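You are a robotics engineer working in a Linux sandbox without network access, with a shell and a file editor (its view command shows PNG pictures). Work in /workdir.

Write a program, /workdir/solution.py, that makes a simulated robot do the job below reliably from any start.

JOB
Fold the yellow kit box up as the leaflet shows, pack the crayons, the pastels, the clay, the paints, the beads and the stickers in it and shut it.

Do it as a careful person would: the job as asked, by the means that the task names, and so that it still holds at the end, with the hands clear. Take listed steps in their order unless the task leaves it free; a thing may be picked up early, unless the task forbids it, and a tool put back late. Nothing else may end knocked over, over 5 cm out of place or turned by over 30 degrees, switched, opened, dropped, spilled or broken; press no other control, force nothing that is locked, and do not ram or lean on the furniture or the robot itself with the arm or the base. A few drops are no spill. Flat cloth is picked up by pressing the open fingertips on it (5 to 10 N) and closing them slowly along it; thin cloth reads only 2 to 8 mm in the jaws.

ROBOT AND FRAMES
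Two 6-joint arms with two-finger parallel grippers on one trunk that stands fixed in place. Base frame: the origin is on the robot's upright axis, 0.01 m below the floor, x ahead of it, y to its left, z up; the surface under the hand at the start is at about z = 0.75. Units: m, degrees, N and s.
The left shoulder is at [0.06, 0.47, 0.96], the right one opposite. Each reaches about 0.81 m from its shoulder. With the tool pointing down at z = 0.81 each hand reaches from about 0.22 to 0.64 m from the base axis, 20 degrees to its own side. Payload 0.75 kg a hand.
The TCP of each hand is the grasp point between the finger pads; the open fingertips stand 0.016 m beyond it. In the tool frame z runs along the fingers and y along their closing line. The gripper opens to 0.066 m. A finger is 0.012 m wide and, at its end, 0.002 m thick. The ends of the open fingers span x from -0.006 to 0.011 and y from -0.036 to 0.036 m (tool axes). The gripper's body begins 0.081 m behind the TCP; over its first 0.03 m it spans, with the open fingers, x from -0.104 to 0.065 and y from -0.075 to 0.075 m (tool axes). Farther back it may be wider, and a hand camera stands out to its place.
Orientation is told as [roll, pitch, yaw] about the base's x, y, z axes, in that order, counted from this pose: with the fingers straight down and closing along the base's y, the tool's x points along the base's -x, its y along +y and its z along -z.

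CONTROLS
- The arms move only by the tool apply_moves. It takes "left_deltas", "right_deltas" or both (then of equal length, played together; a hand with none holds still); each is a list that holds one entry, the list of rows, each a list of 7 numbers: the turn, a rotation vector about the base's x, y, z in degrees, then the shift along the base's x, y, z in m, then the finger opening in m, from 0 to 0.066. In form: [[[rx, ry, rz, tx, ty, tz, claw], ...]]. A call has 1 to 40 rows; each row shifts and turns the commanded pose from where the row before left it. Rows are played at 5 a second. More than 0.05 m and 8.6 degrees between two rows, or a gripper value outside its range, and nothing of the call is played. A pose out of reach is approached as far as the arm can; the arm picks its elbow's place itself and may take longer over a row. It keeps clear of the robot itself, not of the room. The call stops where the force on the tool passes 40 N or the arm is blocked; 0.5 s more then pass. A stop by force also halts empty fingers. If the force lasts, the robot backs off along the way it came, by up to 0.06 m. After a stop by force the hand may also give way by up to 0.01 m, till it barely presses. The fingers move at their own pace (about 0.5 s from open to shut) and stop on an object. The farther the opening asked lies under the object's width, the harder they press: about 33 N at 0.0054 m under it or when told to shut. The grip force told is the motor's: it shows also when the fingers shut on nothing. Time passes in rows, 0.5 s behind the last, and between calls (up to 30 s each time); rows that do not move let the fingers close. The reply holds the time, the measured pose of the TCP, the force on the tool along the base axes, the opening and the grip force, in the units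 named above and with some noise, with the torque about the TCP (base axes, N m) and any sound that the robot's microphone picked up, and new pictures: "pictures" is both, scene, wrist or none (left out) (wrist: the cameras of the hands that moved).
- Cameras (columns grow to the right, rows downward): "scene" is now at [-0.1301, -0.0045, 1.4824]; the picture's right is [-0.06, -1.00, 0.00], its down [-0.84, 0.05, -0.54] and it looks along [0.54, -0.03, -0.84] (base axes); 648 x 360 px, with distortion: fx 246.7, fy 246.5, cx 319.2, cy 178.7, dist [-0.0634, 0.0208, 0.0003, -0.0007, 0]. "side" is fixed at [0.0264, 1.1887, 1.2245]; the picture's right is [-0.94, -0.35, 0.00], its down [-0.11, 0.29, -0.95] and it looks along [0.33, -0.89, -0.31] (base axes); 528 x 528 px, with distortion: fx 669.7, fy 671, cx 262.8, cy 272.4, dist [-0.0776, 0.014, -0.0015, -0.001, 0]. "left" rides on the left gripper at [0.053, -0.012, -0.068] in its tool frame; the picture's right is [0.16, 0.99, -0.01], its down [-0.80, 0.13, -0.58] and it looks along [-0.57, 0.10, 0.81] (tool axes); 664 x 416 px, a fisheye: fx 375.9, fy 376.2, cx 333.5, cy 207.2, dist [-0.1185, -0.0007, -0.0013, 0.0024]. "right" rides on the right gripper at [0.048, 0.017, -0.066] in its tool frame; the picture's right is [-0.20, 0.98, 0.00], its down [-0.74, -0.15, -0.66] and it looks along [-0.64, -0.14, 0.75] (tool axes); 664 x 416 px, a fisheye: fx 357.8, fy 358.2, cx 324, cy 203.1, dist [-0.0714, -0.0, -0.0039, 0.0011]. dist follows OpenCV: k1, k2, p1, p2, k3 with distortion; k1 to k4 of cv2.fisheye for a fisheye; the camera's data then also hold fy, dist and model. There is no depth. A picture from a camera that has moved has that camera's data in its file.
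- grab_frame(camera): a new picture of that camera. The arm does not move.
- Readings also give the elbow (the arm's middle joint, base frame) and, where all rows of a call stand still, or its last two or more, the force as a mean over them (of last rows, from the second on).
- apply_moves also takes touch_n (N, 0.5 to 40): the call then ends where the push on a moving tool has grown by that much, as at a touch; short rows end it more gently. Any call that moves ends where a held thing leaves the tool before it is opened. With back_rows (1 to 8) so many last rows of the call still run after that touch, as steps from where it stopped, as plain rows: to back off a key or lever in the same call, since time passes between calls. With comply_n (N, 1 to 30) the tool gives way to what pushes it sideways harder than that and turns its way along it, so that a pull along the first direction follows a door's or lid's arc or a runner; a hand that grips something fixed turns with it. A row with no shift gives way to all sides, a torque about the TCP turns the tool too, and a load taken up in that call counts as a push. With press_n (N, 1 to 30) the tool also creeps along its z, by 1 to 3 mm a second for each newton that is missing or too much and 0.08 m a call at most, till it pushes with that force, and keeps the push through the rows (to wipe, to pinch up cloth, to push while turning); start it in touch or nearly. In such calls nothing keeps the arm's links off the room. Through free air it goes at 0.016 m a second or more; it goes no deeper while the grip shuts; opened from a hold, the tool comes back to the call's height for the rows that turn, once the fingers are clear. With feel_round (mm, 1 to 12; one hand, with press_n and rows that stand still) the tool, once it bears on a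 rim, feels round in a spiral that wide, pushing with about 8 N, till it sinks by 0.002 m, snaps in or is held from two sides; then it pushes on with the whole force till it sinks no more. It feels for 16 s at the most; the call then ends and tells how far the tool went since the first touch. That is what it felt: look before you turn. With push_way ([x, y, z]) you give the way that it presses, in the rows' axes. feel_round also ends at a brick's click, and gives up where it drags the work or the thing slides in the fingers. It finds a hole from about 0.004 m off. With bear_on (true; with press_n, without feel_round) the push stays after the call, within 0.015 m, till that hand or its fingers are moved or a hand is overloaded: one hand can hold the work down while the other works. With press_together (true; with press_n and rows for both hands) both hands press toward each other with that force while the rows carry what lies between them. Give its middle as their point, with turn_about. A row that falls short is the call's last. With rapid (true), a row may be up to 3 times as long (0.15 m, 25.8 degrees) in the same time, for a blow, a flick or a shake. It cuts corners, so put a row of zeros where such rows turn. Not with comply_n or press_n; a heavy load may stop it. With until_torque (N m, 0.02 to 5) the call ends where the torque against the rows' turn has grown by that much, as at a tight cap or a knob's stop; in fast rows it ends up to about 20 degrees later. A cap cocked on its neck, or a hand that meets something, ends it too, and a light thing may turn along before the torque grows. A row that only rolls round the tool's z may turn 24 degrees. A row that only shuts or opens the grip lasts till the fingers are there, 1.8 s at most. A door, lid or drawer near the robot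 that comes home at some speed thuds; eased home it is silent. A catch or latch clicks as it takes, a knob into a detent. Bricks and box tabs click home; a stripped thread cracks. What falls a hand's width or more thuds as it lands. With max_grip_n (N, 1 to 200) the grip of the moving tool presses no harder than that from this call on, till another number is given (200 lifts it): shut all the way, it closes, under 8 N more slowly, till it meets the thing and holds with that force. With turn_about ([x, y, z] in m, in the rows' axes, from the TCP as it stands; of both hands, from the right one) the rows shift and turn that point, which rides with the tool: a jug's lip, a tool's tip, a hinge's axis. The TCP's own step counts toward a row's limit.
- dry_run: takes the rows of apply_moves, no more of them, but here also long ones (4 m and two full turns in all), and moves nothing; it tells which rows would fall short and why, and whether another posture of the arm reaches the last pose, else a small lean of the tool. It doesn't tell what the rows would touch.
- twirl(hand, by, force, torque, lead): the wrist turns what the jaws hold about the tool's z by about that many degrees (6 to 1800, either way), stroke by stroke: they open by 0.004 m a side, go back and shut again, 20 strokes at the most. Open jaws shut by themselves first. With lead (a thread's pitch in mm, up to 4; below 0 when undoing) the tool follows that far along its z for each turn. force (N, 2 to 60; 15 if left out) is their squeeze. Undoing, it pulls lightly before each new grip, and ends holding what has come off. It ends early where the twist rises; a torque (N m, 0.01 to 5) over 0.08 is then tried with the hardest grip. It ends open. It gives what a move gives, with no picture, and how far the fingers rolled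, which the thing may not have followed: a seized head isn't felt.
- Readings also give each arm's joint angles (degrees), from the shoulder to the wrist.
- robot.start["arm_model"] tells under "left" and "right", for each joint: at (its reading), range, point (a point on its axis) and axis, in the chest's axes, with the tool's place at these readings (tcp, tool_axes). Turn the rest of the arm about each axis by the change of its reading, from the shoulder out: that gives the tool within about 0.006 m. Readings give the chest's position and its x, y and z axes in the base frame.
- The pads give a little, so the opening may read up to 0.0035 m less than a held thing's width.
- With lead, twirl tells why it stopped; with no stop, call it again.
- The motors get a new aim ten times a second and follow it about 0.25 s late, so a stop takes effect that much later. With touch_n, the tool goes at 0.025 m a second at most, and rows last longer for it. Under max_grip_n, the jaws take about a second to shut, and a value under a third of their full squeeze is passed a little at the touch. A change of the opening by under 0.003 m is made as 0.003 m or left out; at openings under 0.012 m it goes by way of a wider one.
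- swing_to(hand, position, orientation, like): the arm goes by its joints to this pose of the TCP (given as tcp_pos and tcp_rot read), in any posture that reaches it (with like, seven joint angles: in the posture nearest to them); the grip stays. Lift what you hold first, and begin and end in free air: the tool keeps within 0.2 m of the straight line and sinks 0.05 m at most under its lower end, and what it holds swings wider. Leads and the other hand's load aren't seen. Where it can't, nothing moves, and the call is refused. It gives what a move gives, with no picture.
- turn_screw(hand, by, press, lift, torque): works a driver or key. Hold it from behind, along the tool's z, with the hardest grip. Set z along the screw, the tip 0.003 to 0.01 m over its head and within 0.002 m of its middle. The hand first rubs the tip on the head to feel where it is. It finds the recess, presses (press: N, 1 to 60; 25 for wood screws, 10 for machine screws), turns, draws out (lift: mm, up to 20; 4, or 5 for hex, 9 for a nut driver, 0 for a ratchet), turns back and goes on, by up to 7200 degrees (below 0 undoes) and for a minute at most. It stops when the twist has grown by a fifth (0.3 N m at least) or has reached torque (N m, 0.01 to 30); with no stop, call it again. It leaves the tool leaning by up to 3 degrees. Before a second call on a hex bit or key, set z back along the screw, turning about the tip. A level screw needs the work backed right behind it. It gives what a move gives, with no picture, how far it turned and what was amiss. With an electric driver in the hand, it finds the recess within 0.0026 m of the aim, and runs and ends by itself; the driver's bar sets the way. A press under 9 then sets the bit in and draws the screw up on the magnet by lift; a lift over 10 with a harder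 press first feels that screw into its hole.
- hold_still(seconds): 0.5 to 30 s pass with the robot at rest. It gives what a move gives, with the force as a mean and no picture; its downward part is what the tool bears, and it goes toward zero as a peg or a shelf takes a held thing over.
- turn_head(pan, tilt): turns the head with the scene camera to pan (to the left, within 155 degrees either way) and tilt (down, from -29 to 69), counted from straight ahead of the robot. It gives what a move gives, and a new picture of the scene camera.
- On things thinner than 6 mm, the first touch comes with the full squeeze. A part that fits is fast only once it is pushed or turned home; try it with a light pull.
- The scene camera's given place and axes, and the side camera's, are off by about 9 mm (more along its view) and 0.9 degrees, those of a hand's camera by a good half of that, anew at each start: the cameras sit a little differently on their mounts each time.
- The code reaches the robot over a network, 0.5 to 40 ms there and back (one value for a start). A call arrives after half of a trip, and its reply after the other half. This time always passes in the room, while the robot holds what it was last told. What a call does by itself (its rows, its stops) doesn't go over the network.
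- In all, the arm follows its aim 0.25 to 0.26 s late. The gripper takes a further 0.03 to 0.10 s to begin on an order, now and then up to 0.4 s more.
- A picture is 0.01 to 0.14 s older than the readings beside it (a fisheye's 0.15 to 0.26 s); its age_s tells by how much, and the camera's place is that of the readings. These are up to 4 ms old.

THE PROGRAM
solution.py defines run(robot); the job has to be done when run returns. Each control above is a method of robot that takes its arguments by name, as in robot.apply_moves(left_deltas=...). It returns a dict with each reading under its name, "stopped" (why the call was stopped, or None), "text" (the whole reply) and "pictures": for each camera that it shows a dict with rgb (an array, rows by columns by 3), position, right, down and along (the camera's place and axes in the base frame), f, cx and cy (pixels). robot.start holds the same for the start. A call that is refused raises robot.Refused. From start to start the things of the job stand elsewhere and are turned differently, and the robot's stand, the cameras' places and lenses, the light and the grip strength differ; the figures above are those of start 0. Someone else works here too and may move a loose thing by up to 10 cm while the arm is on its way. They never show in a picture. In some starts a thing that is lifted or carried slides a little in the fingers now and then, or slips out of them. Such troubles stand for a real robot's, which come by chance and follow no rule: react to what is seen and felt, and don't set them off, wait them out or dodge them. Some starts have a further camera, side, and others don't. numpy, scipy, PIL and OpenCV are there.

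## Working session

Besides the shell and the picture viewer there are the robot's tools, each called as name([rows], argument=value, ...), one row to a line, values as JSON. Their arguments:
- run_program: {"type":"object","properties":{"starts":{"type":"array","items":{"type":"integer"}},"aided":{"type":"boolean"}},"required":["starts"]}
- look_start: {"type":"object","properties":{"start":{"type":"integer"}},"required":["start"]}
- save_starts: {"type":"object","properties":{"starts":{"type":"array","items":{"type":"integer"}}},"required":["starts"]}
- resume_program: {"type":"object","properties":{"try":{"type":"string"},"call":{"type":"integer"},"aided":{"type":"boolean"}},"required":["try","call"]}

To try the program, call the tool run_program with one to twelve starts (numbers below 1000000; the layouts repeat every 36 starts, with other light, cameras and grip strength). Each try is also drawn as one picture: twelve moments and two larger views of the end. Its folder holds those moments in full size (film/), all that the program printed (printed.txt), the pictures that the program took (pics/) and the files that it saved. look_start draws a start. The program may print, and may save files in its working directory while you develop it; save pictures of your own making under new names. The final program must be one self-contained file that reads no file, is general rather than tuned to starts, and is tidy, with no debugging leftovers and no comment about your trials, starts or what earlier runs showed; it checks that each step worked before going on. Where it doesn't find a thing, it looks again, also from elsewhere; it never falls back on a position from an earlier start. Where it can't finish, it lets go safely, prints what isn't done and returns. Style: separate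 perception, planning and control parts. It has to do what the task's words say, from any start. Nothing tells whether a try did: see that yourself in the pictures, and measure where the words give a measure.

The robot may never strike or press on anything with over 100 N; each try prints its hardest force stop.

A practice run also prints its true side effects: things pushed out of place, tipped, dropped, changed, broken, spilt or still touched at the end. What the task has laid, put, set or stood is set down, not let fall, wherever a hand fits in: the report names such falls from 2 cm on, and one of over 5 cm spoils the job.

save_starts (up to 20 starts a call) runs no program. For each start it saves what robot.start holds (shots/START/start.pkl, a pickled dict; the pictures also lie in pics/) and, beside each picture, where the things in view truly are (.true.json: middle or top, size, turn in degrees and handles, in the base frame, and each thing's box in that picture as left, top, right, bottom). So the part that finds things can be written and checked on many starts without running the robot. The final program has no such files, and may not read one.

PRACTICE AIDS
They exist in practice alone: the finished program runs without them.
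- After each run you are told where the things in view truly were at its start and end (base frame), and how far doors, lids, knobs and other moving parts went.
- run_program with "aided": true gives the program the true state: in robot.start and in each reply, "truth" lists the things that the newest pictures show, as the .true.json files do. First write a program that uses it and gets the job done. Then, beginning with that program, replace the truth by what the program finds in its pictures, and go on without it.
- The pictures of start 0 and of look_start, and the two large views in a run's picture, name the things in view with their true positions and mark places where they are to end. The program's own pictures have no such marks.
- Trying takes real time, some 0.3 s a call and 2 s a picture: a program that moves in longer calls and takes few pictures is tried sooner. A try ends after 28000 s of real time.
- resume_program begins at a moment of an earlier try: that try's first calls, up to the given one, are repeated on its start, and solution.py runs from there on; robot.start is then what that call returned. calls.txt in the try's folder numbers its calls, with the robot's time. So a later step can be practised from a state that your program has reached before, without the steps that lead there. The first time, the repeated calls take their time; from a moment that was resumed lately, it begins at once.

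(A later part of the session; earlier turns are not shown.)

```bash
cd /workdir && cat src/55_strokes.py
```

```text
# ======================================================================================
# Planning: the strokes. Angles that are chosen among are in degrees.
# ======================================================================================
CREASE_TORQUE = (0, 14, 28, 70), (0.1, 1.2, 1.3, 0.75)  # degrees of bend, N m for each metre of crease
HOLD_FORCE = -17 * Z
EAR_FORCE, FLAP_FORCE = 0.7, 3.0
HOVER, LANDING, CARRYING, GRIP_DEPTH, RAKE = 0.075, 0.003, 0.08, 0.011, 0.09
AJAR = 0.004
PRY_TILT = 11
LID_OVER = 135  # degrees of turn from which on the lid is over the box
FLIPS = (1, -1)


def tool_axes(pointing, closing):
    along = unit(pointing)
    across = unit(closing - along * (along @ closing))
    return np.stack([cross(across, along), across, along], 1)


def leaning(world, hand, point, lean, bearing, spin=0):
    """Tool axes in the box's frame, leaning toward the hand's shoulder or `bearing` degrees off that way."""
    home = transform(inverse(world.box), world.kinematics[hand].shoulder) - point
    toward = rotation(Z * bearing * DEG) @ unit(home * [1, 1, 0])
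    axes = tool_axes(-Z * np.cos(lean * DEG) - toward * np.sin(lean * DEG), cross(toward, Z))
    return axes @ rotation(Z * spin * DEG)


def tip_lift(axes):
    """How far the middle of a leaning fingertip is above its lowest corner."""
    return 0.0049 * abs(axes[2, 0])


def waypoint(world, point, axes, width, pace=MEDIUM, force=np.zeros(3), lever=0.0, angles=None, heading=None):
    """A waypoint from a pose and a force in the box's frame; the force acts `lever` along the closing line."""
    box = world.box
    tip, force = box @ pose(point, axes), box[:3, :3] @ force
    return Waypoint(tip, width, pace, np.r_[force, cross(lever * tip[:3, 1], force)], angles, heading)


def viewing(world, hand, target, distance, lean, bearing, spin):
    """The hand's camera looks past the fingers at a point."""
    axes = leaning(world, hand, target, lean, bearing, spin)
    eye = pose(axes=axes) @ inverse(TIP) @ world.mounts[hand]
    return {"approach": [waypoint(world, target - transform(eye, distance * unit((0, -0.15, 1))), axes, OPEN, FAST)]}


def surveying(world, hand, x, y, lean, bearing, spin):
    """The hand's camera looks down on the box, past the shut fingers."""
    axes = leaning(world, hand, (x, y, 0), lean, bearing, spin)
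    eye = pose(axes=axes) @ inverse(TIP) @ world.mounts[hand]
    return eye[2, 2] < -0.95 and {"approach": [waypoint(world, (x, y, 0.3) - eye[:3, 3], axes, AJAR, FAST)]}


def holding(world, hand, x, y, lean, bearing, spin):
    """Both fingertips press the flat card onto the table."""
    axes = leaning(world, hand, (x, y, 0), lean, bearing, spin)
    pressing = waypoint(world, (x, y, CARD + tip_lift(axes)), axes, OPEN, SLOW, HOLD_FORCE)
    return {"approach": [raised(pressing, HOVER), raised(pressing, 0.008)],
            "land": [pressing._replace(load=0.4 * pressing.load)],
            "hold": [pressing],
            "leave": [raised(pressing, 0), raised(pressing, HOVER)]}


class Crease:
    """Places the open hand across a level crease. Points are (outward, up) from the crease."""

    def __init__(self, world, name, along, lean, flip):
        panel = PANELS[name]
        self.world, self.axis, self.outward, self.flip = world, panel.axis, cross(Z, panel.axis), flip
        self.origin = panel.pivot + along * np.abs(panel.axis)
        self.upright = tool_axes(-Z * np.cos(lean * DEG) - np.abs(panel.axis) * np.sin(lean * DEG), flip * self.outward)

    def vector(self, pair):
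        return pair[0] * self.outward + pair[1] * Z

    def edge(self, name):
        """How far outward a flat panel ends."""
        outline = PANELS[name].outline - self.origin
        corners = np.c_[outline @ self.axis, outline @ self.outward]
        return max(a[1] + (b[1] - a[1]) * a[0] / (a[0] - b[0])
                   for a, b in zip(corners, np.roll(corners, -1, 0)) if a[0] * b[0] <= 0 and a[0] != b[0])

    def place(self, finger, point, tilt, width=OPEN, bearer=0, **more):
        """The tip of the outer (+1) or inner (-1) finger at a point, the hand tilted outward."""
        axes = rotation(-self.axis * tilt * DEG) @ self.upright
        middle = self.origin + self.vector(point) - finger * self.flip * axes[:, 1] * width / 2
        return waypoint(self.world, middle + tip_lift(axes) * Z, axes, width, lever=bearer * self.flip * width / 2, **more)

    def push(self, edge, direction, tilt, force=0.0, squeeze=0.0, gap=0.0, overlap=0.011, **more):
        """The outer finger behind a panel that ends at `edge` and runs at the angle `direction`.

        `force` acts across the panel and `squeeze` along it.
        """
        face, normal = max(direction, (84.5 - tilt) * DEG), polar(direction + np.pi / 2)
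        point = edge - CARD / 2 * normal - overlap * polar(face) - gap * polar(face + np.pi / 2)
        point[1] = max(point[1], -MM)
        return self.place(1, point, tilt, bearer=1, force=self.vector(force * normal - squeeze * polar(direction)), **more)

    def prying(self, length, jog, lift):
        """The outer finger slides along the table to a cut edge and jogs it up, to get farther under it each time."""
        def at(gap, height, down, push, **more):
            return self.place(1, (length + gap, height - MM), PRY_TILT, bearer=1, pace=SLOW, force=self.vector((-push, -down)), **more)

        heading = self.world.box[:3, :3] @ self.vector((-0.4, 1))
        return {"approach": [raised(at(0.007, 0, 0, 0), height) for height in (HOVER, 0.008)],
                "land": [at(0.007, 0, 5, 0)],
                "hop": [at(0.007, 0.001, 0, 0), at(0.0035, 0.001, 0, 0)],
                "wedge": [at(0.0035, 0, 0, 0), at(0.0035, 0, 4, 0), at(0.002, 0, 4, 3)]
                + [at(0, 0, down, 6, heading=heading) for down in np.linspace(4, 1, 9)],
                "jog": [at(0, jog, -0.5, 6, heading=heading)],
                "back": [at(0, jog, 0, 1.5), at(0.007, jog, 0, 0), at(0.007, jog, 0, 0), at(0.007, 0.001, 0, 0)],
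                "retreat": [at(0.009, lift, 0, 0), at(0.009, lift, 0, 0), at(0.009, 0.002, 0, 0)]}


def crease_length(name):
    return np.ptp(PANELS[name].outline @ PANELS[name].axis)


def steps(start, end, size):
    return np.linspace(start, end, max(2, int(np.ceil(abs(end - start) / size)) + 1))


def flap_folding(world, hand, name, bend, press, along, lean, flip, last_tilt):
    """Pries a flap off the table if it is flat, and folds it over to the angle `bend`.

    While the flap is low, the finger slants so much that the edge cannot slide off it.
    """
    crease = Crease(world, name, along, lean, flip)
    length, start = crease.edge(name), max(world.angles[name], 0)

    def at(angle, loaded=False, press=0.0, gap=0.0):
        turned = (angle - start) / DEG
        force = loaded * np.interp(turned, *CREASE_TORQUE) * crease_length(name) / length
        squeeze = loaded * np.interp(angle / DEG, (22, 68), (7, 0))
        tilt = np.interp(angle / DEG, (0, 8, 20, 40, 120), (PRY_TILT + 4, 22, 22, PRY_TILT, last_tilt))
        overlap = min(length * np.sin(start) + np.interp(turned, (30, 70), (0.0015, 0.011)), 0.011)
        return crease.push(length * polar(angle), angle, tilt, force + press, squeeze, gap, overlap,
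                           pace=SLOW if turned < 40 else MEDIUM, angles={name: angle})

    lift, rest = [at(start + angle * DEG, True) for angle in (0, 7, 14, 21, 28, 35)], 0.55 * bend
    if start < 15 * DEG:
        stroke = {**crease.prying(length, 3.5 * MM, 0.024), "loosen": lift, "lift": lift}
    else:
        stroke = {"approach": [raised(at(start, gap=0.008), 0.05), at(start, gap=0.008)], "lift": lift}
    stroke["fold"] = [at(angle, True) for angle in steps(start + 44 * DEG, bend, 11 * DEG)] + [at(bend, True, press)]
    stroke["unload"] = [at(angle) for angle in steps(bend, rest, 20 * DEG)] + [at(rest, gap=0.006)]
    stroke["leave"] = [raised(stroke["unload"][-1], 0.04)]
    return stroke


def shifted(start, shift):
    return start._replace(tip=pose(shift) @ start.tip)


def raised(start, height):
    return shifted(start, height * Z)._replace(pace=FAST, load=NO_LOAD)


def ear_folding(world, hand, name, bend, lean, bearing, flip):
    """One finger sweeps an ear inward to the angle `bend`.

    It pushes low, so as not to tip the side wall, and far from the crease, so that the angle comes out right.
    """
    panel, width = PANELS[name], 0.04
    aim = np.sign(panel.pivot) * (0.108, EAR_CREASE + 0.046, 0)
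    pointing = leaning(world, hand, panel.pivot, lean, bearing)[:, 2]
    sound = []

    def at(angle, push=0.0, gap=0.0):
        frame, facing = (panel_frames({**world.angles, name: each})[name] for each in (angle, np.clip(angle, 0, 80 * DEG)))
        axes = tool_axes(pointing, -flip * facing[:3, 2])
        finger = aim + (FINGER_EDGES * [1, flip, 1]) @ axes.T @ frame[:3, :3]
        _, along, depths = finger[within(panel.outline, finger)].T
        sound.append(np.cos(angle) * (depths.max() - depths[:4].max()) < 3 * MM
                     and np.all(depths[np.abs(along) < EAR_CREASE + 0.02] < depths.max() - 2 * MM))
        point = transform(frame, aim - (depths.max() + gap) * Z) - flip * axes[:, 1] * width / 2
        return waypoint(world, point, axes, width, force=push * frame[:3, 2], angles={name: angle})

    start, rest = world.angles[name], 0.55 * bend
    stroke = {"approach": [raised(at(start, gap=0.016), 0.06), at(start, gap=0.012)],
              "fold": [at(angle, EAR_FORCE) for angle in steps(start, bend, 15 * DEG)],
              "unload": [at(angle) for angle in steps(bend, rest, 20 * DEG)] + [at(rest, gap=0.008)],
              "leave": [raised(at(rest, gap=0.008), 0.06)]}
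    return all(sound) and stroke


def dragging(world, hand, motion, name, along, lean, flip):
    """Takes a standing side wall between the fingers and slides the box by `motion`."""
    angle = world.angles[name]
    around = Crease(world, name, along, lean, flip).place(0, 0.03 * polar(angle), 90 - angle / DEG, 0.045)
    shares = (blend(world.box, motion @ world.box, share) @ inverse(world.box) for share in np.linspace(0, 1, 6))
    way = [around._replace(tip=pose(MM * Z) @ share @ around.tip, width=0) for share in shares]
    return {"approach": [raised(around, 0.05), around], "grip": way[:1], "drag": way[1:],
            "release": [way[-1]._replace(width=0.03)], "leave": [raised(way[-1]._replace(width=0.03), 0.05)]}


def front_chain(wall, curl):
    """With the front wall at one angle and the two creases above it sharing another: angles, edge, direction."""
    top = min(curl, np.pi / 2)
    edge = WALL * polar(wall) + 0.007 * polar(wall + top) + 0.0465 * polar(wall + curl)
    return {"front wall": wall, "wall top": top, "inner wall": curl - top}, edge, wall + curl


def front_raising(world, hand, along, lean, flip):
    """Pries up the end of the front flaps, nips the crease at the front wall's top and pulls that wall up by the inner one.

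    That crease has to be the first of the two up there to give, or the tabs will not reach their slots.
    """
    crease = Crease(world, "front wall", along, lean, flip)
    first_wall, first_curl = world.angles["front wall"] / DEG, (world.angles["wall top"] + world.angles["inner wall"]) / DEG

    def lifting(wall, curl, force=0.0, gap=0.0):
        angles, edge, direction = front_chain(wall * DEG, curl * DEG)
        squeeze = np.interp(wall + curl, (18, 50), (4.5, 0)) if force else 0
        return crease.push(edge, direction, PRY_TILT, force, squeeze, gap,
                           np.interp(wall + curl + 3 * (first_wall + first_curl), (30, 90), (0.003, 0.02)),
                           pace=SLOW if force else MEDIUM, width=np.interp(wall + curl, (45, 70), (OPEN, 0.034)), angles=angles)

    def nipping(wall, direction, share=1.0):
        angles, edge, _ = front_chain(wall * DEG, (direction - wall) * DEG)
        point = 0.032 * polar(wall * DEG) + CARD / 2 * polar((wall + 90) * DEG)
        force = 9 * polar((wall - 90) * DEG) + 3.5 * polar((direction + 90) * DEG)
        return crease.place(-1, point, 82 - direction, (edge - point) @ polar((direction - 87.6) * DEG) + CARD / 2,
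                            pace=SLOW if share else MEDIUM, force=crease.vector(share * force), angles=angles)

    def pulling(wall, direction, force=0.0, width=0.0):
        return crease.place(0, WALL * polar(wall * DEG) + 0.015 * polar(direction * DEG), 90 - direction, width, pace=SLOW if force else MEDIUM,
                            force=crease.vector(force * polar(direction * DEG)), angles=front_chain(wall * DEG, (direction - wall) * DEG)[0])

    if first_wall + first_curl < 10:
        stroke = crease.prying(crease.edge("inner wall"), 0.01, 0.036)
    else:
        near = lifting(first_wall, first_curl, gap=0.015) if first_curl < 42 else pulling(first_wall, first_wall + first_curl, width=0.036)
        stroke = {"approach": [raised(near, 0.055), near]}
    if first_curl < 42:
        states = ((0, 0, 0.2), (3, 3, 0.5), (7, 7, 1.1), (12, 11, 2), (18, 13, 2.3), (30, 12, 2), (42, 10, 2), (54, 8, 1.7), (65, 8, 1.5))
        top = max(65 - first_curl, first_wall)
        stroke["lift"] = [lifting(min(first_wall + wall, top), first_curl + curl, force) for wall, curl, force in states]
        stroke["nip"] = [nipping(top - 3, top + first_curl + 5, 0),
                         *(nipping(*state) for state in np.linspace((top - 12, top + first_curl + 12), (6, 105), 5))]
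    gripped = (4, 100) if "nip" in stroke else (first_wall, first_wall + first_curl)
    stroke["grip"] = [pulling(*gripped)]
    stroke["fold"] = [pulling(*state, 4) for state in np.linspace(gripped, (58, 113), 6)[1:]]
    stroke["unload"] = [pulling(48, 103), pulling(36, 92)] + [pulling(36, 92, width=0.036)] * 3
    stroke["leave"] = [raised(stroke["unload"][-1], 0.055)]
    return stroke


def front_locking(world, hand, lean, flip):
    """The outer finger stands the front wall up and the inner one rolls the inner wall down over the ears.

    Its tabs scrape on the floor, so the hand rocks while it squeezes; that lifts them over to their slots.
    """
    crease, height = Crease(world, "front wall", 0, lean, flip), 0.04

    def standing(wall, force=0.0, gap=0.0):
        normal = polar(wall + np.pi / 2)
        return crease.place(1, 0.042 * polar(wall) - CARD / 2 * normal + (gap, 0), np.interp(wall / DEG, (50, 90), (50, 67)),
                            force=crease.vector(force * normal), angles=front_chain(wall, 58 * DEG)[0])

    def rolling(curl):
        angles, edge, direction = front_chain(np.pi / 2, curl * DEG)
        point = edge - 0.013 * polar(direction) - CARD / 2 * polar(direction + np.pi / 2)
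        across, up = CARD / 2 - point[0], max(point[1] - height, 0)
        return crease.place(-1, point, np.arctan2(up, across) / DEG, np.hypot(across, up), pace=SLOW, angles=angles,
                            force=crease.vector((np.interp(curl, (90, 130), (-2, 0)), np.interp(curl, (40, 100), (0, -3)))))

    def astride(outward, up, width, down=0, tilt=0, pace=MEDIUM):
        return crease.place(0, (outward, up), tilt, width, pace=pace, force=-down * Z, angles=front_chain(np.pi / 2, np.pi)[0])

    start, middle = world.angles["front wall"], -0.0035
    return {"approach": [raised(standing(start, gap=0.018), 0.03), standing(start, gap=0.018)],
            "stand": [standing(wall, 2) for wall in steps(start, np.pi / 2, 12 * DEG)],
            "roll": [rolling(curl) for curl in (36, 36, 52, 66, 80, 96, 112, 128)],
            "close": [rolling(145), astride(-0.0125, 0.007, 0.028, 4, pace=SLOW)],
            "squeeze": [astride(-0.008, 0.007, 0)],
            "rock": [astride(-0.005, 0.008, 0, tilt=15, pace=SLOW)] * 5 + [astride(middle, 0.008, 0)],
            "regrip": [astride(middle, 0.008, 0.014)] * 3 + [astride(middle, 0.017, width) for width in (0.014, 0.014, 0)],
            "drag": [astride(middle, 0.014, 0, 7), astride(middle, 0.012, 0, 14)],
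            "home": [astride(middle, 0.009, 0, 18)],
            "reopen": [astride(middle, 0.01, 0), astride(middle, 0.01, 0.024), astride(middle, 0.014, 0.024)],
            "leave": [astride(middle, 0.018, 0.04), raised(astride(middle, 0.018, 0.04), 0.06)]}


def handling(world, hand, pack, lean, flip):
    """The fingers take a pack across its width, or set it down and let go of it."""
    _, width, height = pack.size
    axes = pack.pose[:3, :3] @ rotation(Y * lean * DEG) @ tool_axes(-Z, flip * Y)
    wide, loose = min(width + 0.018, OPEN), min(width + 0.007, OPEN)
    rise = max(height - GRIP_DEPTH, 0.004) - height / 2 + tip_lift(axes)
    around = Waypoint(pose(pack.pose[:3, 3] + rise * Z, axes), wide)
    gripping, released = around._replace(width=0), around._replace(width=loose)
    return {"approach": [raised(around, CARRYING), raised(around, 0.022)], "reach": [around], "grip": [gripping],
            "lift": [shifted(gripping, 0.02 * Z), raised(gripping, CARRYING)],
            "lower": [shifted(gripping, 0.026 * Z)], "sink": [shifted(gripping, 0.009 * Z)],
            "set": [gripping._replace(pace=SLOW, load=np.r_[-3 * Z, 0, 0, 0])],
            "release": [gripping, released], "leave": [shifted(released, 0.02 * Z), raised(released, CARRYING)]}


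def raking(world, hand, pack, heading, lean, flip):
    """The fingertips press on a pack and slide it over the table."""
    turn = rotation(Z * heading * DEG)

    def at(share, pull=0.0):
        axes = turn @ rotation(Y * lean * (1 - share / 2) * DEG) @ tool_axes(-Z, flip * Y)
        point = pack.pose[:3, 3] + turn @ (share * RAKE, 0, pack.size[2] / 2 + tip_lift(axes))
        return Waypoint(pose(point, axes), 0.014, SLOW, np.r_[turn @ (pull, 0, -6), 0, 0, 0])

    return {"approach": [raised(at(0), 0.06), raised(at(0), 0.012)], "set": [at(0)],
            "rake": [at(0.1, 3), at(0.9, 3), at(1)], "leave": [raised(at(1), 0), raised(at(1), 0.06)]}


def staying(world, hand, q):
    return {"approach": [Waypoint(world.tip(hand, q), OPEN)]}


def wall_holding(world, hand, along, lean, flip):
    """Grips the locked front wall from aside and bears down on it; gets away from under the raised lid."""
    crease, lid_up = Crease(world, "front wall", along, lean, flip), {"back wall": np.pi / 2, "lid": 22 * DEG, "lid flap": 80 * DEG}
    around, above, away = (crease.place(0, point, tilt, 0.036, angles=lid_up)
                           for point, tilt in (((-0.0035, 0.03), 0), ((-0.0035, 0.064), 16), ((0.08, 0.08), 16)))
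    gripping = around._replace(width=0)
    return {"approach": [raised(above, 0.02), around], "grip": [gripping],
            "hold": [gripping._replace(load=np.r_[-10 * Z, 0, 0, 0])],
            "leave": [gripping, around, above, away]}


def lid_lifting(world, hand, name, along, pitch, flip):
    """Takes a wing and swings lid and back wall up together, far enough for a finger to get behind them."""
    wing, start = world.angles[name], world.angles["back wall"]
    flat = Crease(world, name, along, pitch, flip).place(0, 0.024 * polar(wing), 90 - wing / DEG, 0.036)

    def at(angle, width, force=0.0):
        frame = world.box @ panel_frames({**world.angles, "back wall": angle})["lid"]
        return Waypoint(frame @ inverse(world.box) @ flat.tip, width, MEDIUM, np.r_[force * frame[:3, 2], 0, 0, 0], {"back wall": angle})

    bend = 55 * DEG
    rest = 0.56 * bend
    return {"approach": [raised(at(start, 0.036), 0.05), at(start, 0.036)], "grip": [at(start, 0)],
            "fold": [at(angle, 0, 1.3) for angle in steps(start, bend, 10 * DEG)[1:]],
            "unload": [at(angle, 0) for angle in steps(bend, rest, 10 * DEG)],
            "leave": [at(rest, 0.036)] * 3 + [raised(at(rest, 0.036), 0.06)]}


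def lid_turn(world):
    """Degrees by which the lid has come round; 180 when it is shut."""
    return (world.angles["back wall"] + world.angles["lid"]) / DEG


def lid_chain(wall, turn):
    """With the back wall and the lid at these angles to the table: the creases' angles and the lid's far edge."""
    return {"back wall": wall * DEG, "lid": (turn - wall) * DEG}, WALL * polar(wall * DEG) + LID * polar(turn * DEG)


def lid_swinging(world, hand, along, lean, flip, tilt):
    """One finger gets behind the raised lid and swings it up with the back wall. Then the other one
    comes down on the flap, so that the push goes straight down and the box needs no holding."""
    crease = Crease(world, "back wall", along, lean, flip)
    first_wall, flap = max(world.angles["back wall"] / DEG, 12), world.angles["lid flap"]
    start = first_wall + world.angles["lid"] / DEG

    def at(turn, force=0.0, gap=0.0, short=0.0, width=OPEN):
        angles, ridge = lid_chain(min(first_wall + max((turn - start) / 2, turn - start - 10), 89), turn)
        return crease.push(ridge, turn * DEG, np.interp(turn, (60, 116, 134, 155), (50, tilt, tilt - 18, 42)),
                           force, np.interp(turn, (98, 116, 125, 155), (0, 2.5, 2, 0.5)), gap,
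                           np.interp(turn, (30, 70, 100, 134, 155), (0.023, 0.033, 0.02, 0.02, 0.085)) - short, width=width, angles=angles)

    outside, astride = at(start, gap=0.02, short=0.043), 0.02 * np.sin(flap) / np.sin(flap + (tilt - 64) * DEG)
    return {"approach": [raised(outside, 0.02), outside, at(start, gap=0.02)],
            "fold": [at(turn, 1.3) for turn in steps(start, 116, 9)],
            "straddle": [at(116, 1.3, width=astride)],
            "lower": [at(turn, 1.3, width=width) for turn, width in ((125, astride), (134, astride), (145, 0.02), (155, 0.012))],
            "leave": [raised(at(155, width=0.012), 0.03)]}


def flap_tucking(world, hand, lean, flip):
    """The outer finger lowers the lid while the inner one holds the flap back till it is behind the front wall.

    The flap then springs against that wall, which keeps the box shut.
    """
    crease = Crease(world, "back wall", 0, lean, flip)

    def at(turn, flap, reach, push=0.0, press=0.6, width=None, tilt=None, pace=SLOW):
        angles, ridge = lid_chain(89, turn)
        on_lid = ridge - 0.022 * polar(turn * DEG) + CARD / 2 * polar((turn - 90) * DEG)
        span = on_lid - ridge - reach * polar((turn + flap) * DEG)
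        return crease.place(1, on_lid, tilt or -np.arctan2(*span[::-1]) / DEG, width or np.linalg.norm(span), pace=pace,
                            force=crease.vector((push, -press)), angles={**angles, "lid flap": flap * DEG})

    start = min(lid_turn(world), 163) if lid_turn(world) > LID_OVER else 158
    first, aloft = at(start - 3, 55, 0.034), dict(width=0.05, tilt=14)
    return {"approach": [raised(first, 0.04), raised(first, 0.012)], "meet": [at(start, 60, 0.032)],
            "hold": [at(max(start, 158), 110, 0.028, FLAP_FORCE), at(166, 108, 0.028, FLAP_FORCE), at(171, 100, 0.02, FLAP_FORCE)],
            "unload": [at(171, 98, 0.02, FLAP_FORCE / 2)] + [at(171, 98, 0.02)] * 2,
            "open": [at(171, 95, 0, width=0.05, tilt=-20, pace=MEDIUM), at(173, 95, 0, pace=MEDIUM, **aloft)],
            "press": [at(180, 90, 0, press=2, **aloft)],
            "leave": [at(180, 90, 0, press=0, **aloft), raised(at(180, 90, 0, **aloft), 0.07)]}


def lid_pressing(world, hand, lean, bearing, spin):
    """The fingertips press the lid down once its flap is tucked in."""
    point = np.array([0, -0.05, WALL + CARD])
    pressing = waypoint(world, point, leaning(world, hand, point, lean, bearing, spin), 0.02, SLOW, -2 * Z)
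    return {"approach": [raised(pressing, 0.08), raised(pressing, 0.055)], "press": [pressing],
            "leave": [raised(pressing, 0), raised(pressing, 0.07)]}


def backing(world, hand, lean, spin):
    """Both fingertips stand behind the back wall and take the push on the flap."""
    axes = tool_axes(-Z * np.cos(lean * DEG) - Y * np.sin(lean * DEG), spin * X)

    def at(gap, push=0.0):
        return waypoint(world, (0, HALF_DEPTH + 0.005 + gap, 0.03), axes, OPEN, SLOW, -push * Y, angles=lid_chain(89, 158)[0])

    return {"approach": [raised(at(0.025), 0.04), at(0.022)], "meet": [at(0)], "hold": [at(0, FLAP_FORCE)] * 3,
            "unload": [at(0, FLAP_FORCE / 3), at(0), at(0.002)], "leave": [at(0.02), raised(at(0.02), 0.06)]}
```

```bash
cd /workdir && cat src/57_steps.py src/46_locate.py
```

```text
# ======================================================================================
# Planning: the steps, and where the box has to stand for them
# ======================================================================================
LEANS = (-40, -30, -20, -10, 0, 10, 20, 30, 40)
HOLD_SPOTS = {"floor": (-0.06, -0.02, 0.02, 0.06), "middle": (0, 0.02, 0.04), "front": (-0.04, -0.01), "back": (0.06, 0.17),
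              "lid": (0.17, 0.2, 0.26)}
# Two rows with room for the fingers between the packs, and for the lid's wings and flap around them.
SLOTS = {"crayons": (-0.047, -0.029), "clay": (0.009, -0.04), "paints": (0.056, -0.04),
         "beads": (-0.054, 0.053), "stickers": (-0.003, 0.054), "pastels": (0.052, 0.041)}
BESIDE_PACKS = ["floor", "back wall", "lid", "left side", "right side"]
MIDDLE = np.array([0.38, 0.03])  # where both hands reach the box well
HANDY = 0.42  # the distance from its shoulder at which a hand takes things best
EASY = 3.0  # a cost at which moving the box is not worth while
# `spots` are where the other hand may hold the box. `outcome` holds the angles that a step leaves behind;
# it has worked if the first of them have come up to those in `least`.
Step = namedtuple("Step", "hands make choices touched spots outcome least")


def family(name):
    """A panel, its parent and all that hangs on it."""
    members = [name]
    for child in HINGES:
        if PANELS[child].parent in members:
            members.append(child)
    return members + [PANELS[name].parent]


def side_step(side):
    name = side + " side"
    choices = dict(along=(-0.07, -0.04, -0.01, 0.01, 0.04, 0.07), lean=LEANS, flip=FLIPS, last_tilt=(0, 20))
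    return Step(HANDS, partial(flap_folding, name=name, bend=148 * DEG, press=7), choices, family(name), ["floor"],
                {name: 86, side + " front ear": -10, side + " back ear": -12}, 74)


def ear_step(name, bend):
    hand, spots = ("left", ["back"]) if "front" in name else ("right", ["front", "wall"])
    choices = dict(lean=(0, 10, 20, 30), bearing=range(-80, 81, 20), flip=FLIPS)
    touched = family(name) + ["floor", "front wall", "wall top", "inner wall", "back wall", "lid"]
    return Step([hand], partial(ear_folding, name=name, bend=bend * DEG), choices, touched, spots, {name: 0.58 * bend}, 55)


def lid_part_step(name, bend, press, least):
    along = (-0.05, -0.025, 0, 0.025, 0.05) if name == "lid flap" else (-0.025, 0, 0.025, 0.05)
    choices = dict(along=along, lean=LEANS, flip=FLIPS, last_tilt=(-20, 0, 20))
    return Step(["right"], partial(flap_folding, name=name, bend=bend * DEG, press=press), choices, family("lid"), ["lid"],
                {name: 0.6 * bend}, least)


RAISE_FRONT = Step(["left"], front_raising, dict(along=(-0.025, 0, 0.025), lean=LEANS, flip=FLIPS),
                   family("front wall"), ["middle"], {"front wall": 37, "wall top": 54, "inner wall": 3}, (22, 40))
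LOCK_FRONT = Step(["left"], front_locking, dict(lean=LEANS, flip=FLIPS),
                  family("front wall") + ["left front ear", "right front ear"], ["floor"],
                  {"front wall": 90, "wall top": 80, "inner wall": 100, "left side": 89, "right side": 89,
                   "left front ear": 90, "right front ear": 90}, 80)
LIFT_LID = Step(["right"], lid_lifting,
                dict(name=("left lid wing", "right lid wing"), along=(0, 0.025), pitch=(5, 15, 25, 35), flip=FLIPS),
                ["lid", "left lid wing", "right lid wing"], ["wall"], {"back wall": 16}, 10)
SWING_LID = Step(["right"], lid_swinging, dict(along=(-0.02, 0, 0.02), lean=LEANS, flip=FLIPS, tilt=(38, 45)),
                 NAMES, ["wall"], {"lid": 93, "back wall": 88}, 0)
TUCK_FLAP = Step(["left"], flap_tucking, dict(lean=LEANS, flip=FLIPS), NAMES, ["behind"], SWING_LID.outcome, 0)
PRESS_LID = Step(HANDS, lid_pressing, dict(lean=(10, 25, 40), bearing=(-30, 0, 30), spin=(0, 180)), NAMES, [None], SWING_LID.outcome, 0)
FOLDING = [[side_step(side) for side in HANDS],
           [ear_step(side + " front ear", 135) for side in HANDS],
           [RAISE_FRONT],
           [LOCK_FRONT],
           [ear_step(side + " back ear", 150) for side in HANDS],
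           [lid_part_step(side + " lid wing", 162, 3, 89) for side in HANDS] + [lid_part_step("lid flap", 88, 0, 40)]]


def holds(world, hand, spot):
    if spot is None:
        return Options(world, hand, staying, dict(q=[PARKED[hand]]))
    if spot == "behind":
        return Options(world, hand, backing, dict(lean=(30, 40, 50), spin=FLIPS), NAMES)
    if spot == "wall":
        return Options(world, hand, wall_holding, dict(along=(0.03, 0.04, 0.05), lean=(30, 38, 46), flip=FLIPS),
                       family("front wall") + ["right front ear"])
    flat = [name for name, frame in panel_frames(world.angles).items() if frame[2, 2] > 0.99]
    choices = dict(x=(-0.04, 0.0, 0.04), y=HOLD_SPOTS[spot], lean=(15, 28, 38), bearing=(-50, -25, 0, 25, 50), spin=(0, 180))
    return Options(world, hand, holding, choices, flat)


def first_eye(world, plan):
    return plan.stroke["approach"][0].tip @ inverse(TIP) @ world.mounts[plan.hand]


def plan_survey(world, cameras, changes, busy):
    """Lookouts for the hands from which their cameras tell most about the box. `busy` holds the joints of a hand that stays."""
    rivals, choices = rival_states(world, changes), []
    for hand, places in (("left", (-0.19, -0.1, -0.01)), ("right", (0.11, 0.22, 0.33))):
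        lookouts = Options(world, hand, surveying, dict(x=(-0.04, 0.04, 0.12), y=places, lean=(22, 34),
                                                        bearing=range(-60, 61, 30), spin=(0, 180)), margin=0.02)
        stay = Options(world, hand, staying, dict(q=[busy.get(hand, PARKED[hand])]), NAMES, -1).plans()
        choices.append([(plan, np.zeros(len(rivals) - 1)) for plan in stay]
                       + [(plan, telling_pixels(cameras[hand], first_eye(world, plan), world, rivals))
                          for plan in (() if hand in busy else lookouts.plans())])

    def cost(pair):
        (first, some), (second, more) = pair
        return first.cost + second.cost - np.log(5 + some + more).sum() - np.log((50 + some.sum()) * (50 + more.sum()))

    for (first, _), (second, _) in sorted(itertools.product(*choices), key=cost):
        if sphere_gap(first.spheres, second.spheres) > 0.025:
            return [plan for plan in (first, second) if plan.make.func is surveying]
    return []


def plan_views(world, point):
    """Easy ways for either hand to look steeply down at a point, each from another direction."""
    def direction(plan):
        return unit(first_eye(world, plan)[:3, 3] - point)

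    choices = dict(target=[transform(inverse(world.box), point)], distance=(0.2, 0.25), lean=(10, 25, 40, 55),
                   bearing=(-60, -30, 0, 30, 60), spin=(0, 180))
    plans = [plan._replace(cost=plan.cost + 10 * (1 - direction(plan)[2]))
             for hand in HANDS for plan in Options(world, hand, viewing, choices, margin=0.015).plans()]
    while plans:
        best = cheapest(plans)
        yield best
        plans = [plan for plan in plans if direction(plan) @ direction(best) < np.cos(18 * DEG)]


def slots(world, name):
    """A pack in its place in the box, either way round."""
    size = world.things.get(name, PACKS[name]).size
    return [Solid(world.box @ level_pose(*SLOTS[name], CARD + size[2] / 2, turn), size) for turn in (-np.pi / 2, np.pi / 2)]


def nearer_hand(place):
    return HANDS[int(place[1, 3] < 0)]


def packing_step(world, name):
    def make(world, hand, way, lean):
        return handling(world, hand, slots(world, name)[way], lean, 1)

    hands = [nearer_hand(world.things[name].pose)] if name in world.things else HANDS
    return Step(hands, make, dict(way=(0, 1), lean=(-24, -12, 0, 12, 24)), BESIDE_PACKS, [None], {}, 0)


def is_packed(world, name, pack, neatly):
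    """Whether a pack lies in the box clear of the lid's wings and flap and, if `neatly`, also of the other packs' places."""
    inside = np.all(np.abs(transform(inverse(world.box), corners(pack)) - (0, 0.004, 0)) < (0.087, 0.086, WALL))
    return inside and (not neatly or cdist(corners(pack), corners(slots(world, name)[0]._replace(size=pack.size))).min(1).max() < 0.012)


def is_free(world, name, spot):
    """Whether a pack has room to lie at a spot of the table."""
    room = Room(world)
    gaps = solid_gaps(np.array([[[*spot.pose[:3, 3], np.hypot(*spot.size[:2]) / 2]]]), room.frames({}), room.halves)
    return gaps[0, [each != name for each in room.names]].min() > 0.008 and within(world.table_outline, spot.pose[:3, 3], 0.05)


def nearer_spots(world, name):
    """A pack at free places on the table where it is easier to take, its length toward the nearer shoulder."""
    pack = world.things[name]
    shoulder = world.kinematics[nearer_hand(pack.pose)].shoulder
    spots = [pack._replace(pose=level_pose(*shoulder[:2] + distance * polar(bearing), world.table + pack.size[2] / 2, bearing))
             for bearing in np.arange(-40, 41, 10) * DEG for distance in HANDY + np.linspace(-0.09, 0.09, 4)]
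    return [spot for spot in spots if is_free(world, name, spot)]


def plan_transfer(world, name, goals):
    """The easiest way to take a pack and, with the same grasp, to set it down at one of the goals."""
    grasps, teams = dict(lean=(-36, -24, -12, 0, 12, 24, 36), flip=FLIPS), [NO_TEAM]
    touched = [name, *BESIDE_PACKS]
    for hand in HANDS:
        for take in Options(world, hand, handling, dict(pack=[world.things[name]], **grasps), touched).plans()[:8]:
            grasp = {key: [take.make.keywords[key]] for key in grasps}
            teams += [Team(take.cost + put.cost, None, take, put)
                      for put in Options(world, hand, handling, dict(pack=goals, **grasp), touched).plans()]
    return cheapest(teams)


def plan_rake(world, name):
    """The stroke that slides a pack which cannot be taken to a free spot at a handy distance, or None."""
    pack, plans = world.things[name], []
    for hand, heading in itertools.product(HANDS, range(0, 360, 20)):
        spot = pack._replace(pose=pose((*RAKE * polar(heading * DEG), 0)) @ pack.pose)
        before, after = (abs(np.linalg.norm(each.pose[:2, 3] - world.kinematics[hand].shoulder[:2]) - HANDY) for each in (pack, spot))
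        if after < max(before - 0.03, 0.12) and is_free(world, name, spot):
            choices = dict(pack=[pack], heading=[heading], lean=range(-22, 56, 11), flip=FLIPS)
            plans += [plan._replace(cost=plan.cost + 30 * after) for plan in Options(world, hand, raking, choices, [name]).plans()]
    return cheapest(plans)


def pairings(world, steps):
    """The options of the working and of the holding hand for each of some steps of one kind."""
    holders = {hand: [holds(world, other(hand), spot) for spot in steps[0].spots] for hand in steps[0].hands}
    workers = [(step, Options(world, hand, step.make, step.choices, step.touched)) for step in steps for hand in step.hands]
    return [(step, working, holding) for step, working in workers for holding in holders[working.hand]]


def placements(world):
    """Motions that slide the box to another place on the table without touching the leaflet or the robot, and their costs."""
    room, box = Room(world), world.box
    names, frames, halves = (each[len(PANELS):] for each in (room.names, room.frames({}), room.halves))
    packs = np.array([name in PACKS for name in names])
    rim = transform(inverse(box), world.edge_points()[::6])
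    for dx, dy, turn in itertools.product(np.linspace(-0.125, 0.125, 11), np.linspace(-0.2, 0.2, 11), np.linspace(-40, 40, 9)):
        goal = pose(box[:3, 3] + (dx, dy, 0), rotation(Z * turn * DEG) @ box[:3, :3])
        if goal[0, 0] < -0.7 and within(world.table_outline, transform(goal, PANELS["floor"].outline), -0.01).all():
            sweep = np.array([transform(blend(box, goal, share), rim) for share in np.linspace(0, 1, 7)])
            gaps = solid_gaps(np.pad(sweep, ((0, 0), (0, 0), (0, 1))), frames, halves).min(2)
            if np.all(gaps[:, ~packs] > np.minimum(gaps[0, ~packs] - MM, 0.012)):
                travel = np.linalg.norm(sweep[-1] - sweep[0], axis=1).max()
                straying = np.diff(np.linalg.norm([box[:2, 3] - MIDDLE, goal[:2, 3] - MIDDLE], axis=1))[0]
                crowding = np.diff(shortfall(gaps[[0, -1]][:, packs], 0.035, 0).sum(1))[0]
                yield travel * (4 + 25 * np.mean(gaps[1:, packs] < 0.005, 0).sum()) + 3 * straying + crowding, goal @ inverse(box)


def plan_drag(world, motion):
    standing = [name for name in ("left side", "right side") if world.angles[name] > 65 * DEG]
    if not standing or lid_turn(world) > 125:
        return None
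    choices = dict(name=standing, along=(-0.05, 0, 0.05), lean=(-35, -18, 0, 18, 35), flip=FLIPS)
    plans = [plan for hand in HANDS for plan in Options(world, hand, partial(dragging, motion=motion), choices, NAMES + list(PACKS)).plans()]
    return cheapest(plans)


def better_placement(world, groups, least):
    """The drag to a place of the box at which groups of pairings cost less than `least`, the drag included, or None."""
    def reach_cost(motion):
        return sum(min(sum(options.reach(motion)[1].min(initial=np.inf) for options in pair) for _, *pair in pairs) for pairs in groups)

    best = None
    places = sorted(((cost + reach_cost(motion), cost, motion) for cost, motion in placements(world)), key=lambda entry: entry[0])
    for tried, (bound, cost, motion) in enumerate(places):
        if bound + 0.02 * tried >= least:
            break
        cost += sum(best_team(world, pairs, motion).cost for pairs in groups)
        drag = cost < least and plan_drag(world, motion)
        if drag and cost + 0.3 * drag.cost < least:
            best, least = drag, cost + 0.3 * drag.cost
    return best


def plan_room(world, name):
    """The drag that takes the box away from a pack that lies too close to it, or None."""
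    def room(motion):
        return min(cdist(transform(motion, rim), corners(world.things[name])).min(), RAKE + 0.03)

    rim = world.edge_points()[::3]
    places = sorted(((cost - 40 * room(motion), motion) for cost, motion in placements(world)
                     if room(motion) > room(UNMOVED) + 0.01), key=lambda entry: entry[0])
    return next(filter(None, (plan_drag(world, motion) for _, motion in places[:40])), None)


# ======================================================================================
# Perception: the box while it is being folded
# ======================================================================================
SHRINK = 2


def box_mask(view, eye, points, shrink=1):
    """What the panels, given by their edge points, cover in a picture."""
    return view.cover(eye, np.split(points, np.flatnonzero(np.diff(EDGE_OWNERS)) + 1), shrink)


def open_table(view, eye, world, shrink, height=0):
    """Mask of the table, taken higher by `height`, without what the fingers hide from their own camera."""
    rim = np.concatenate(np.linspace(world.table_outline, np.roll(world.table_outline, -1, 0), 20, axis=1))
    hidden = view.hidden(world.mounts[view.camera])[::shrink, ::shrink] if view.camera in HANDS else False
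    return view.cover(eye, [rim, rim + height * Z], shrink) > hidden


def rival_states(world, changes):
    """The box's edge points as they are expected and in states that might be mistaken for that."""
    expected, hinges, rivals = world.state, world.slots["hinges"], []
    units, change = np.eye(len(expected)), np.array([changes.get(name, 0) for name in HINGES])
    for step in (0, *units[world.slots["box"][2:5]] * [[2 * DEG], [5 * MM], [5 * MM]], -change @ units[hinges],
                 *8 * DEG * units[hinges[np.abs(change) > 12 * DEG]].repeat(2, 0)):
        world.state = expected + step
        rivals.append(world.edge_points())
    world.state = expected
    return rivals


def telling_pixels(view, eye, world, rivals):
    """For each rival state, in how many pixels it would differ from the first in a picture from `eye`."""
    masks = np.array([box_mask(view, eye, points, 4) for points in rivals])
    return np.sum((masks[1:] != masks[0]) & open_table(view, eye, world, 4), (1, 2))


def match_silhouette(view, eye, poses, reach):
    """Finds the edges and creases at which the folded box shows against the table."""
    frames = poses[EDGE_OWNERS]
    points = np.einsum("nij,nj->ni", frames[:, :3, :3], EDGE_POINTS) + frames[:, :3, 3]
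    outwards, faces = np.einsum("nij,nj->ni", frames[:, :3, :3], EDGE_OUTWARDS), frames[:, :3, 2]
    covered = box_mask(view, eye, points)
    pixels, normals = view.edge_pixels(eye, points, cross(faces, outwards), outwards)
    facing = np.sign(np.sum((view.project(eye, points + MM * faces) - pixels) * normals, 1))
    points = points + CARD / 2 * facing[:, None] * faces
    pixels = view.project(eye, points)
    profiles = Profiles(pixels, normals, reach)
    card, table = profiles.flanks(view.backdrop)
    found, offsets = profiles.peak(profiles.slope(view.rgb[..., 2]), (card > 0.5) & (table < -0.5))
    found &= sample(covered, pixels[:, None] + normals[:, None] * [[2], [4], [reach + 3]]).max(1) == 0
    return points[found], EDGE_OWNERS[found], (pixels + normals * offsets[:, None])[found], normals[found]


def locate_box(world, changes, scene, *close):
    """Updates the box's place and its creases. They may have gone any part of the way that `changes` tells.

    The head's view alone is searched widely; close views are taken to be near the mark already.
    """
    views = [scene, *close]
    eyes = [world.eye(view) for view in views]
    backdrops = [view.backdrop[::SHRINK, ::SHRINK] * open_table(view, eye, world, SHRINK) for view, eye in zip(views, eyes)]
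    backdrops[0] *= 1 + 2 * len(close)
    expected, change = world.state, np.zeros(len(world.state))
    change[world.slots["hinges"]] = [changes.get(name, 0) for name in HINGES]

    def overlap(state):
        world.state = state
        points, surprise = world.edge_points(), np.abs(state - expected)[world.slots["hinges"]].max() / DEG
        return sum(np.vdot(backdrop, box_mask(view, eye, points, SHRINK))
                   for view, eye, backdrop in zip(views, eyes, backdrops)) - 2 * surprise

    def climb(state, sizes):
        for size in MM * np.array(sizes):
            for _ in range(12):
                start, state = state, max([state, *(state + size * strides), *(state - size * strides)], key=overlap)
                if state is start:
                    break
        return state

    place, units = world.slots["box"][2:5], np.eye(len(expected))
    strides = np.r_[units[place] * [[5], [1], [1]], [8 * change]]
    best = max(expected + np.outer(np.arange(-1, 0.25, 0.1), change), key=overlap)
    if not close:
        best = max((climb(guess, (32, 16, 8)) for guess in np.unique([best, expected, expected - change], axis=0)), key=overlap)
    for slot in np.flatnonzero(np.abs(change) > 20 * DEG):
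        best = max(best + np.outer(np.arange(-0.3, 0.25, 0.1), change * units[slot]), key=overlap)
    best = climb(best, (4, 2))
    world.state = best
    spreads = np.full(len(best), 1e-6)
    spreads[place] = 3 * DEG, 10 * MM, 10 * MM
    spreads[world.slots["hinges"]] += [2 * DEG * (abs(angle) > 3 * DEG and name not in world.locked) for name, angle in world.angles.items()]
    world.covariance = np.diag((spreads + 0.1 * np.abs(change)) ** 2)
    return world.refine(close or views, match_silhouette, (8, 6, 4, 3, 3))
```

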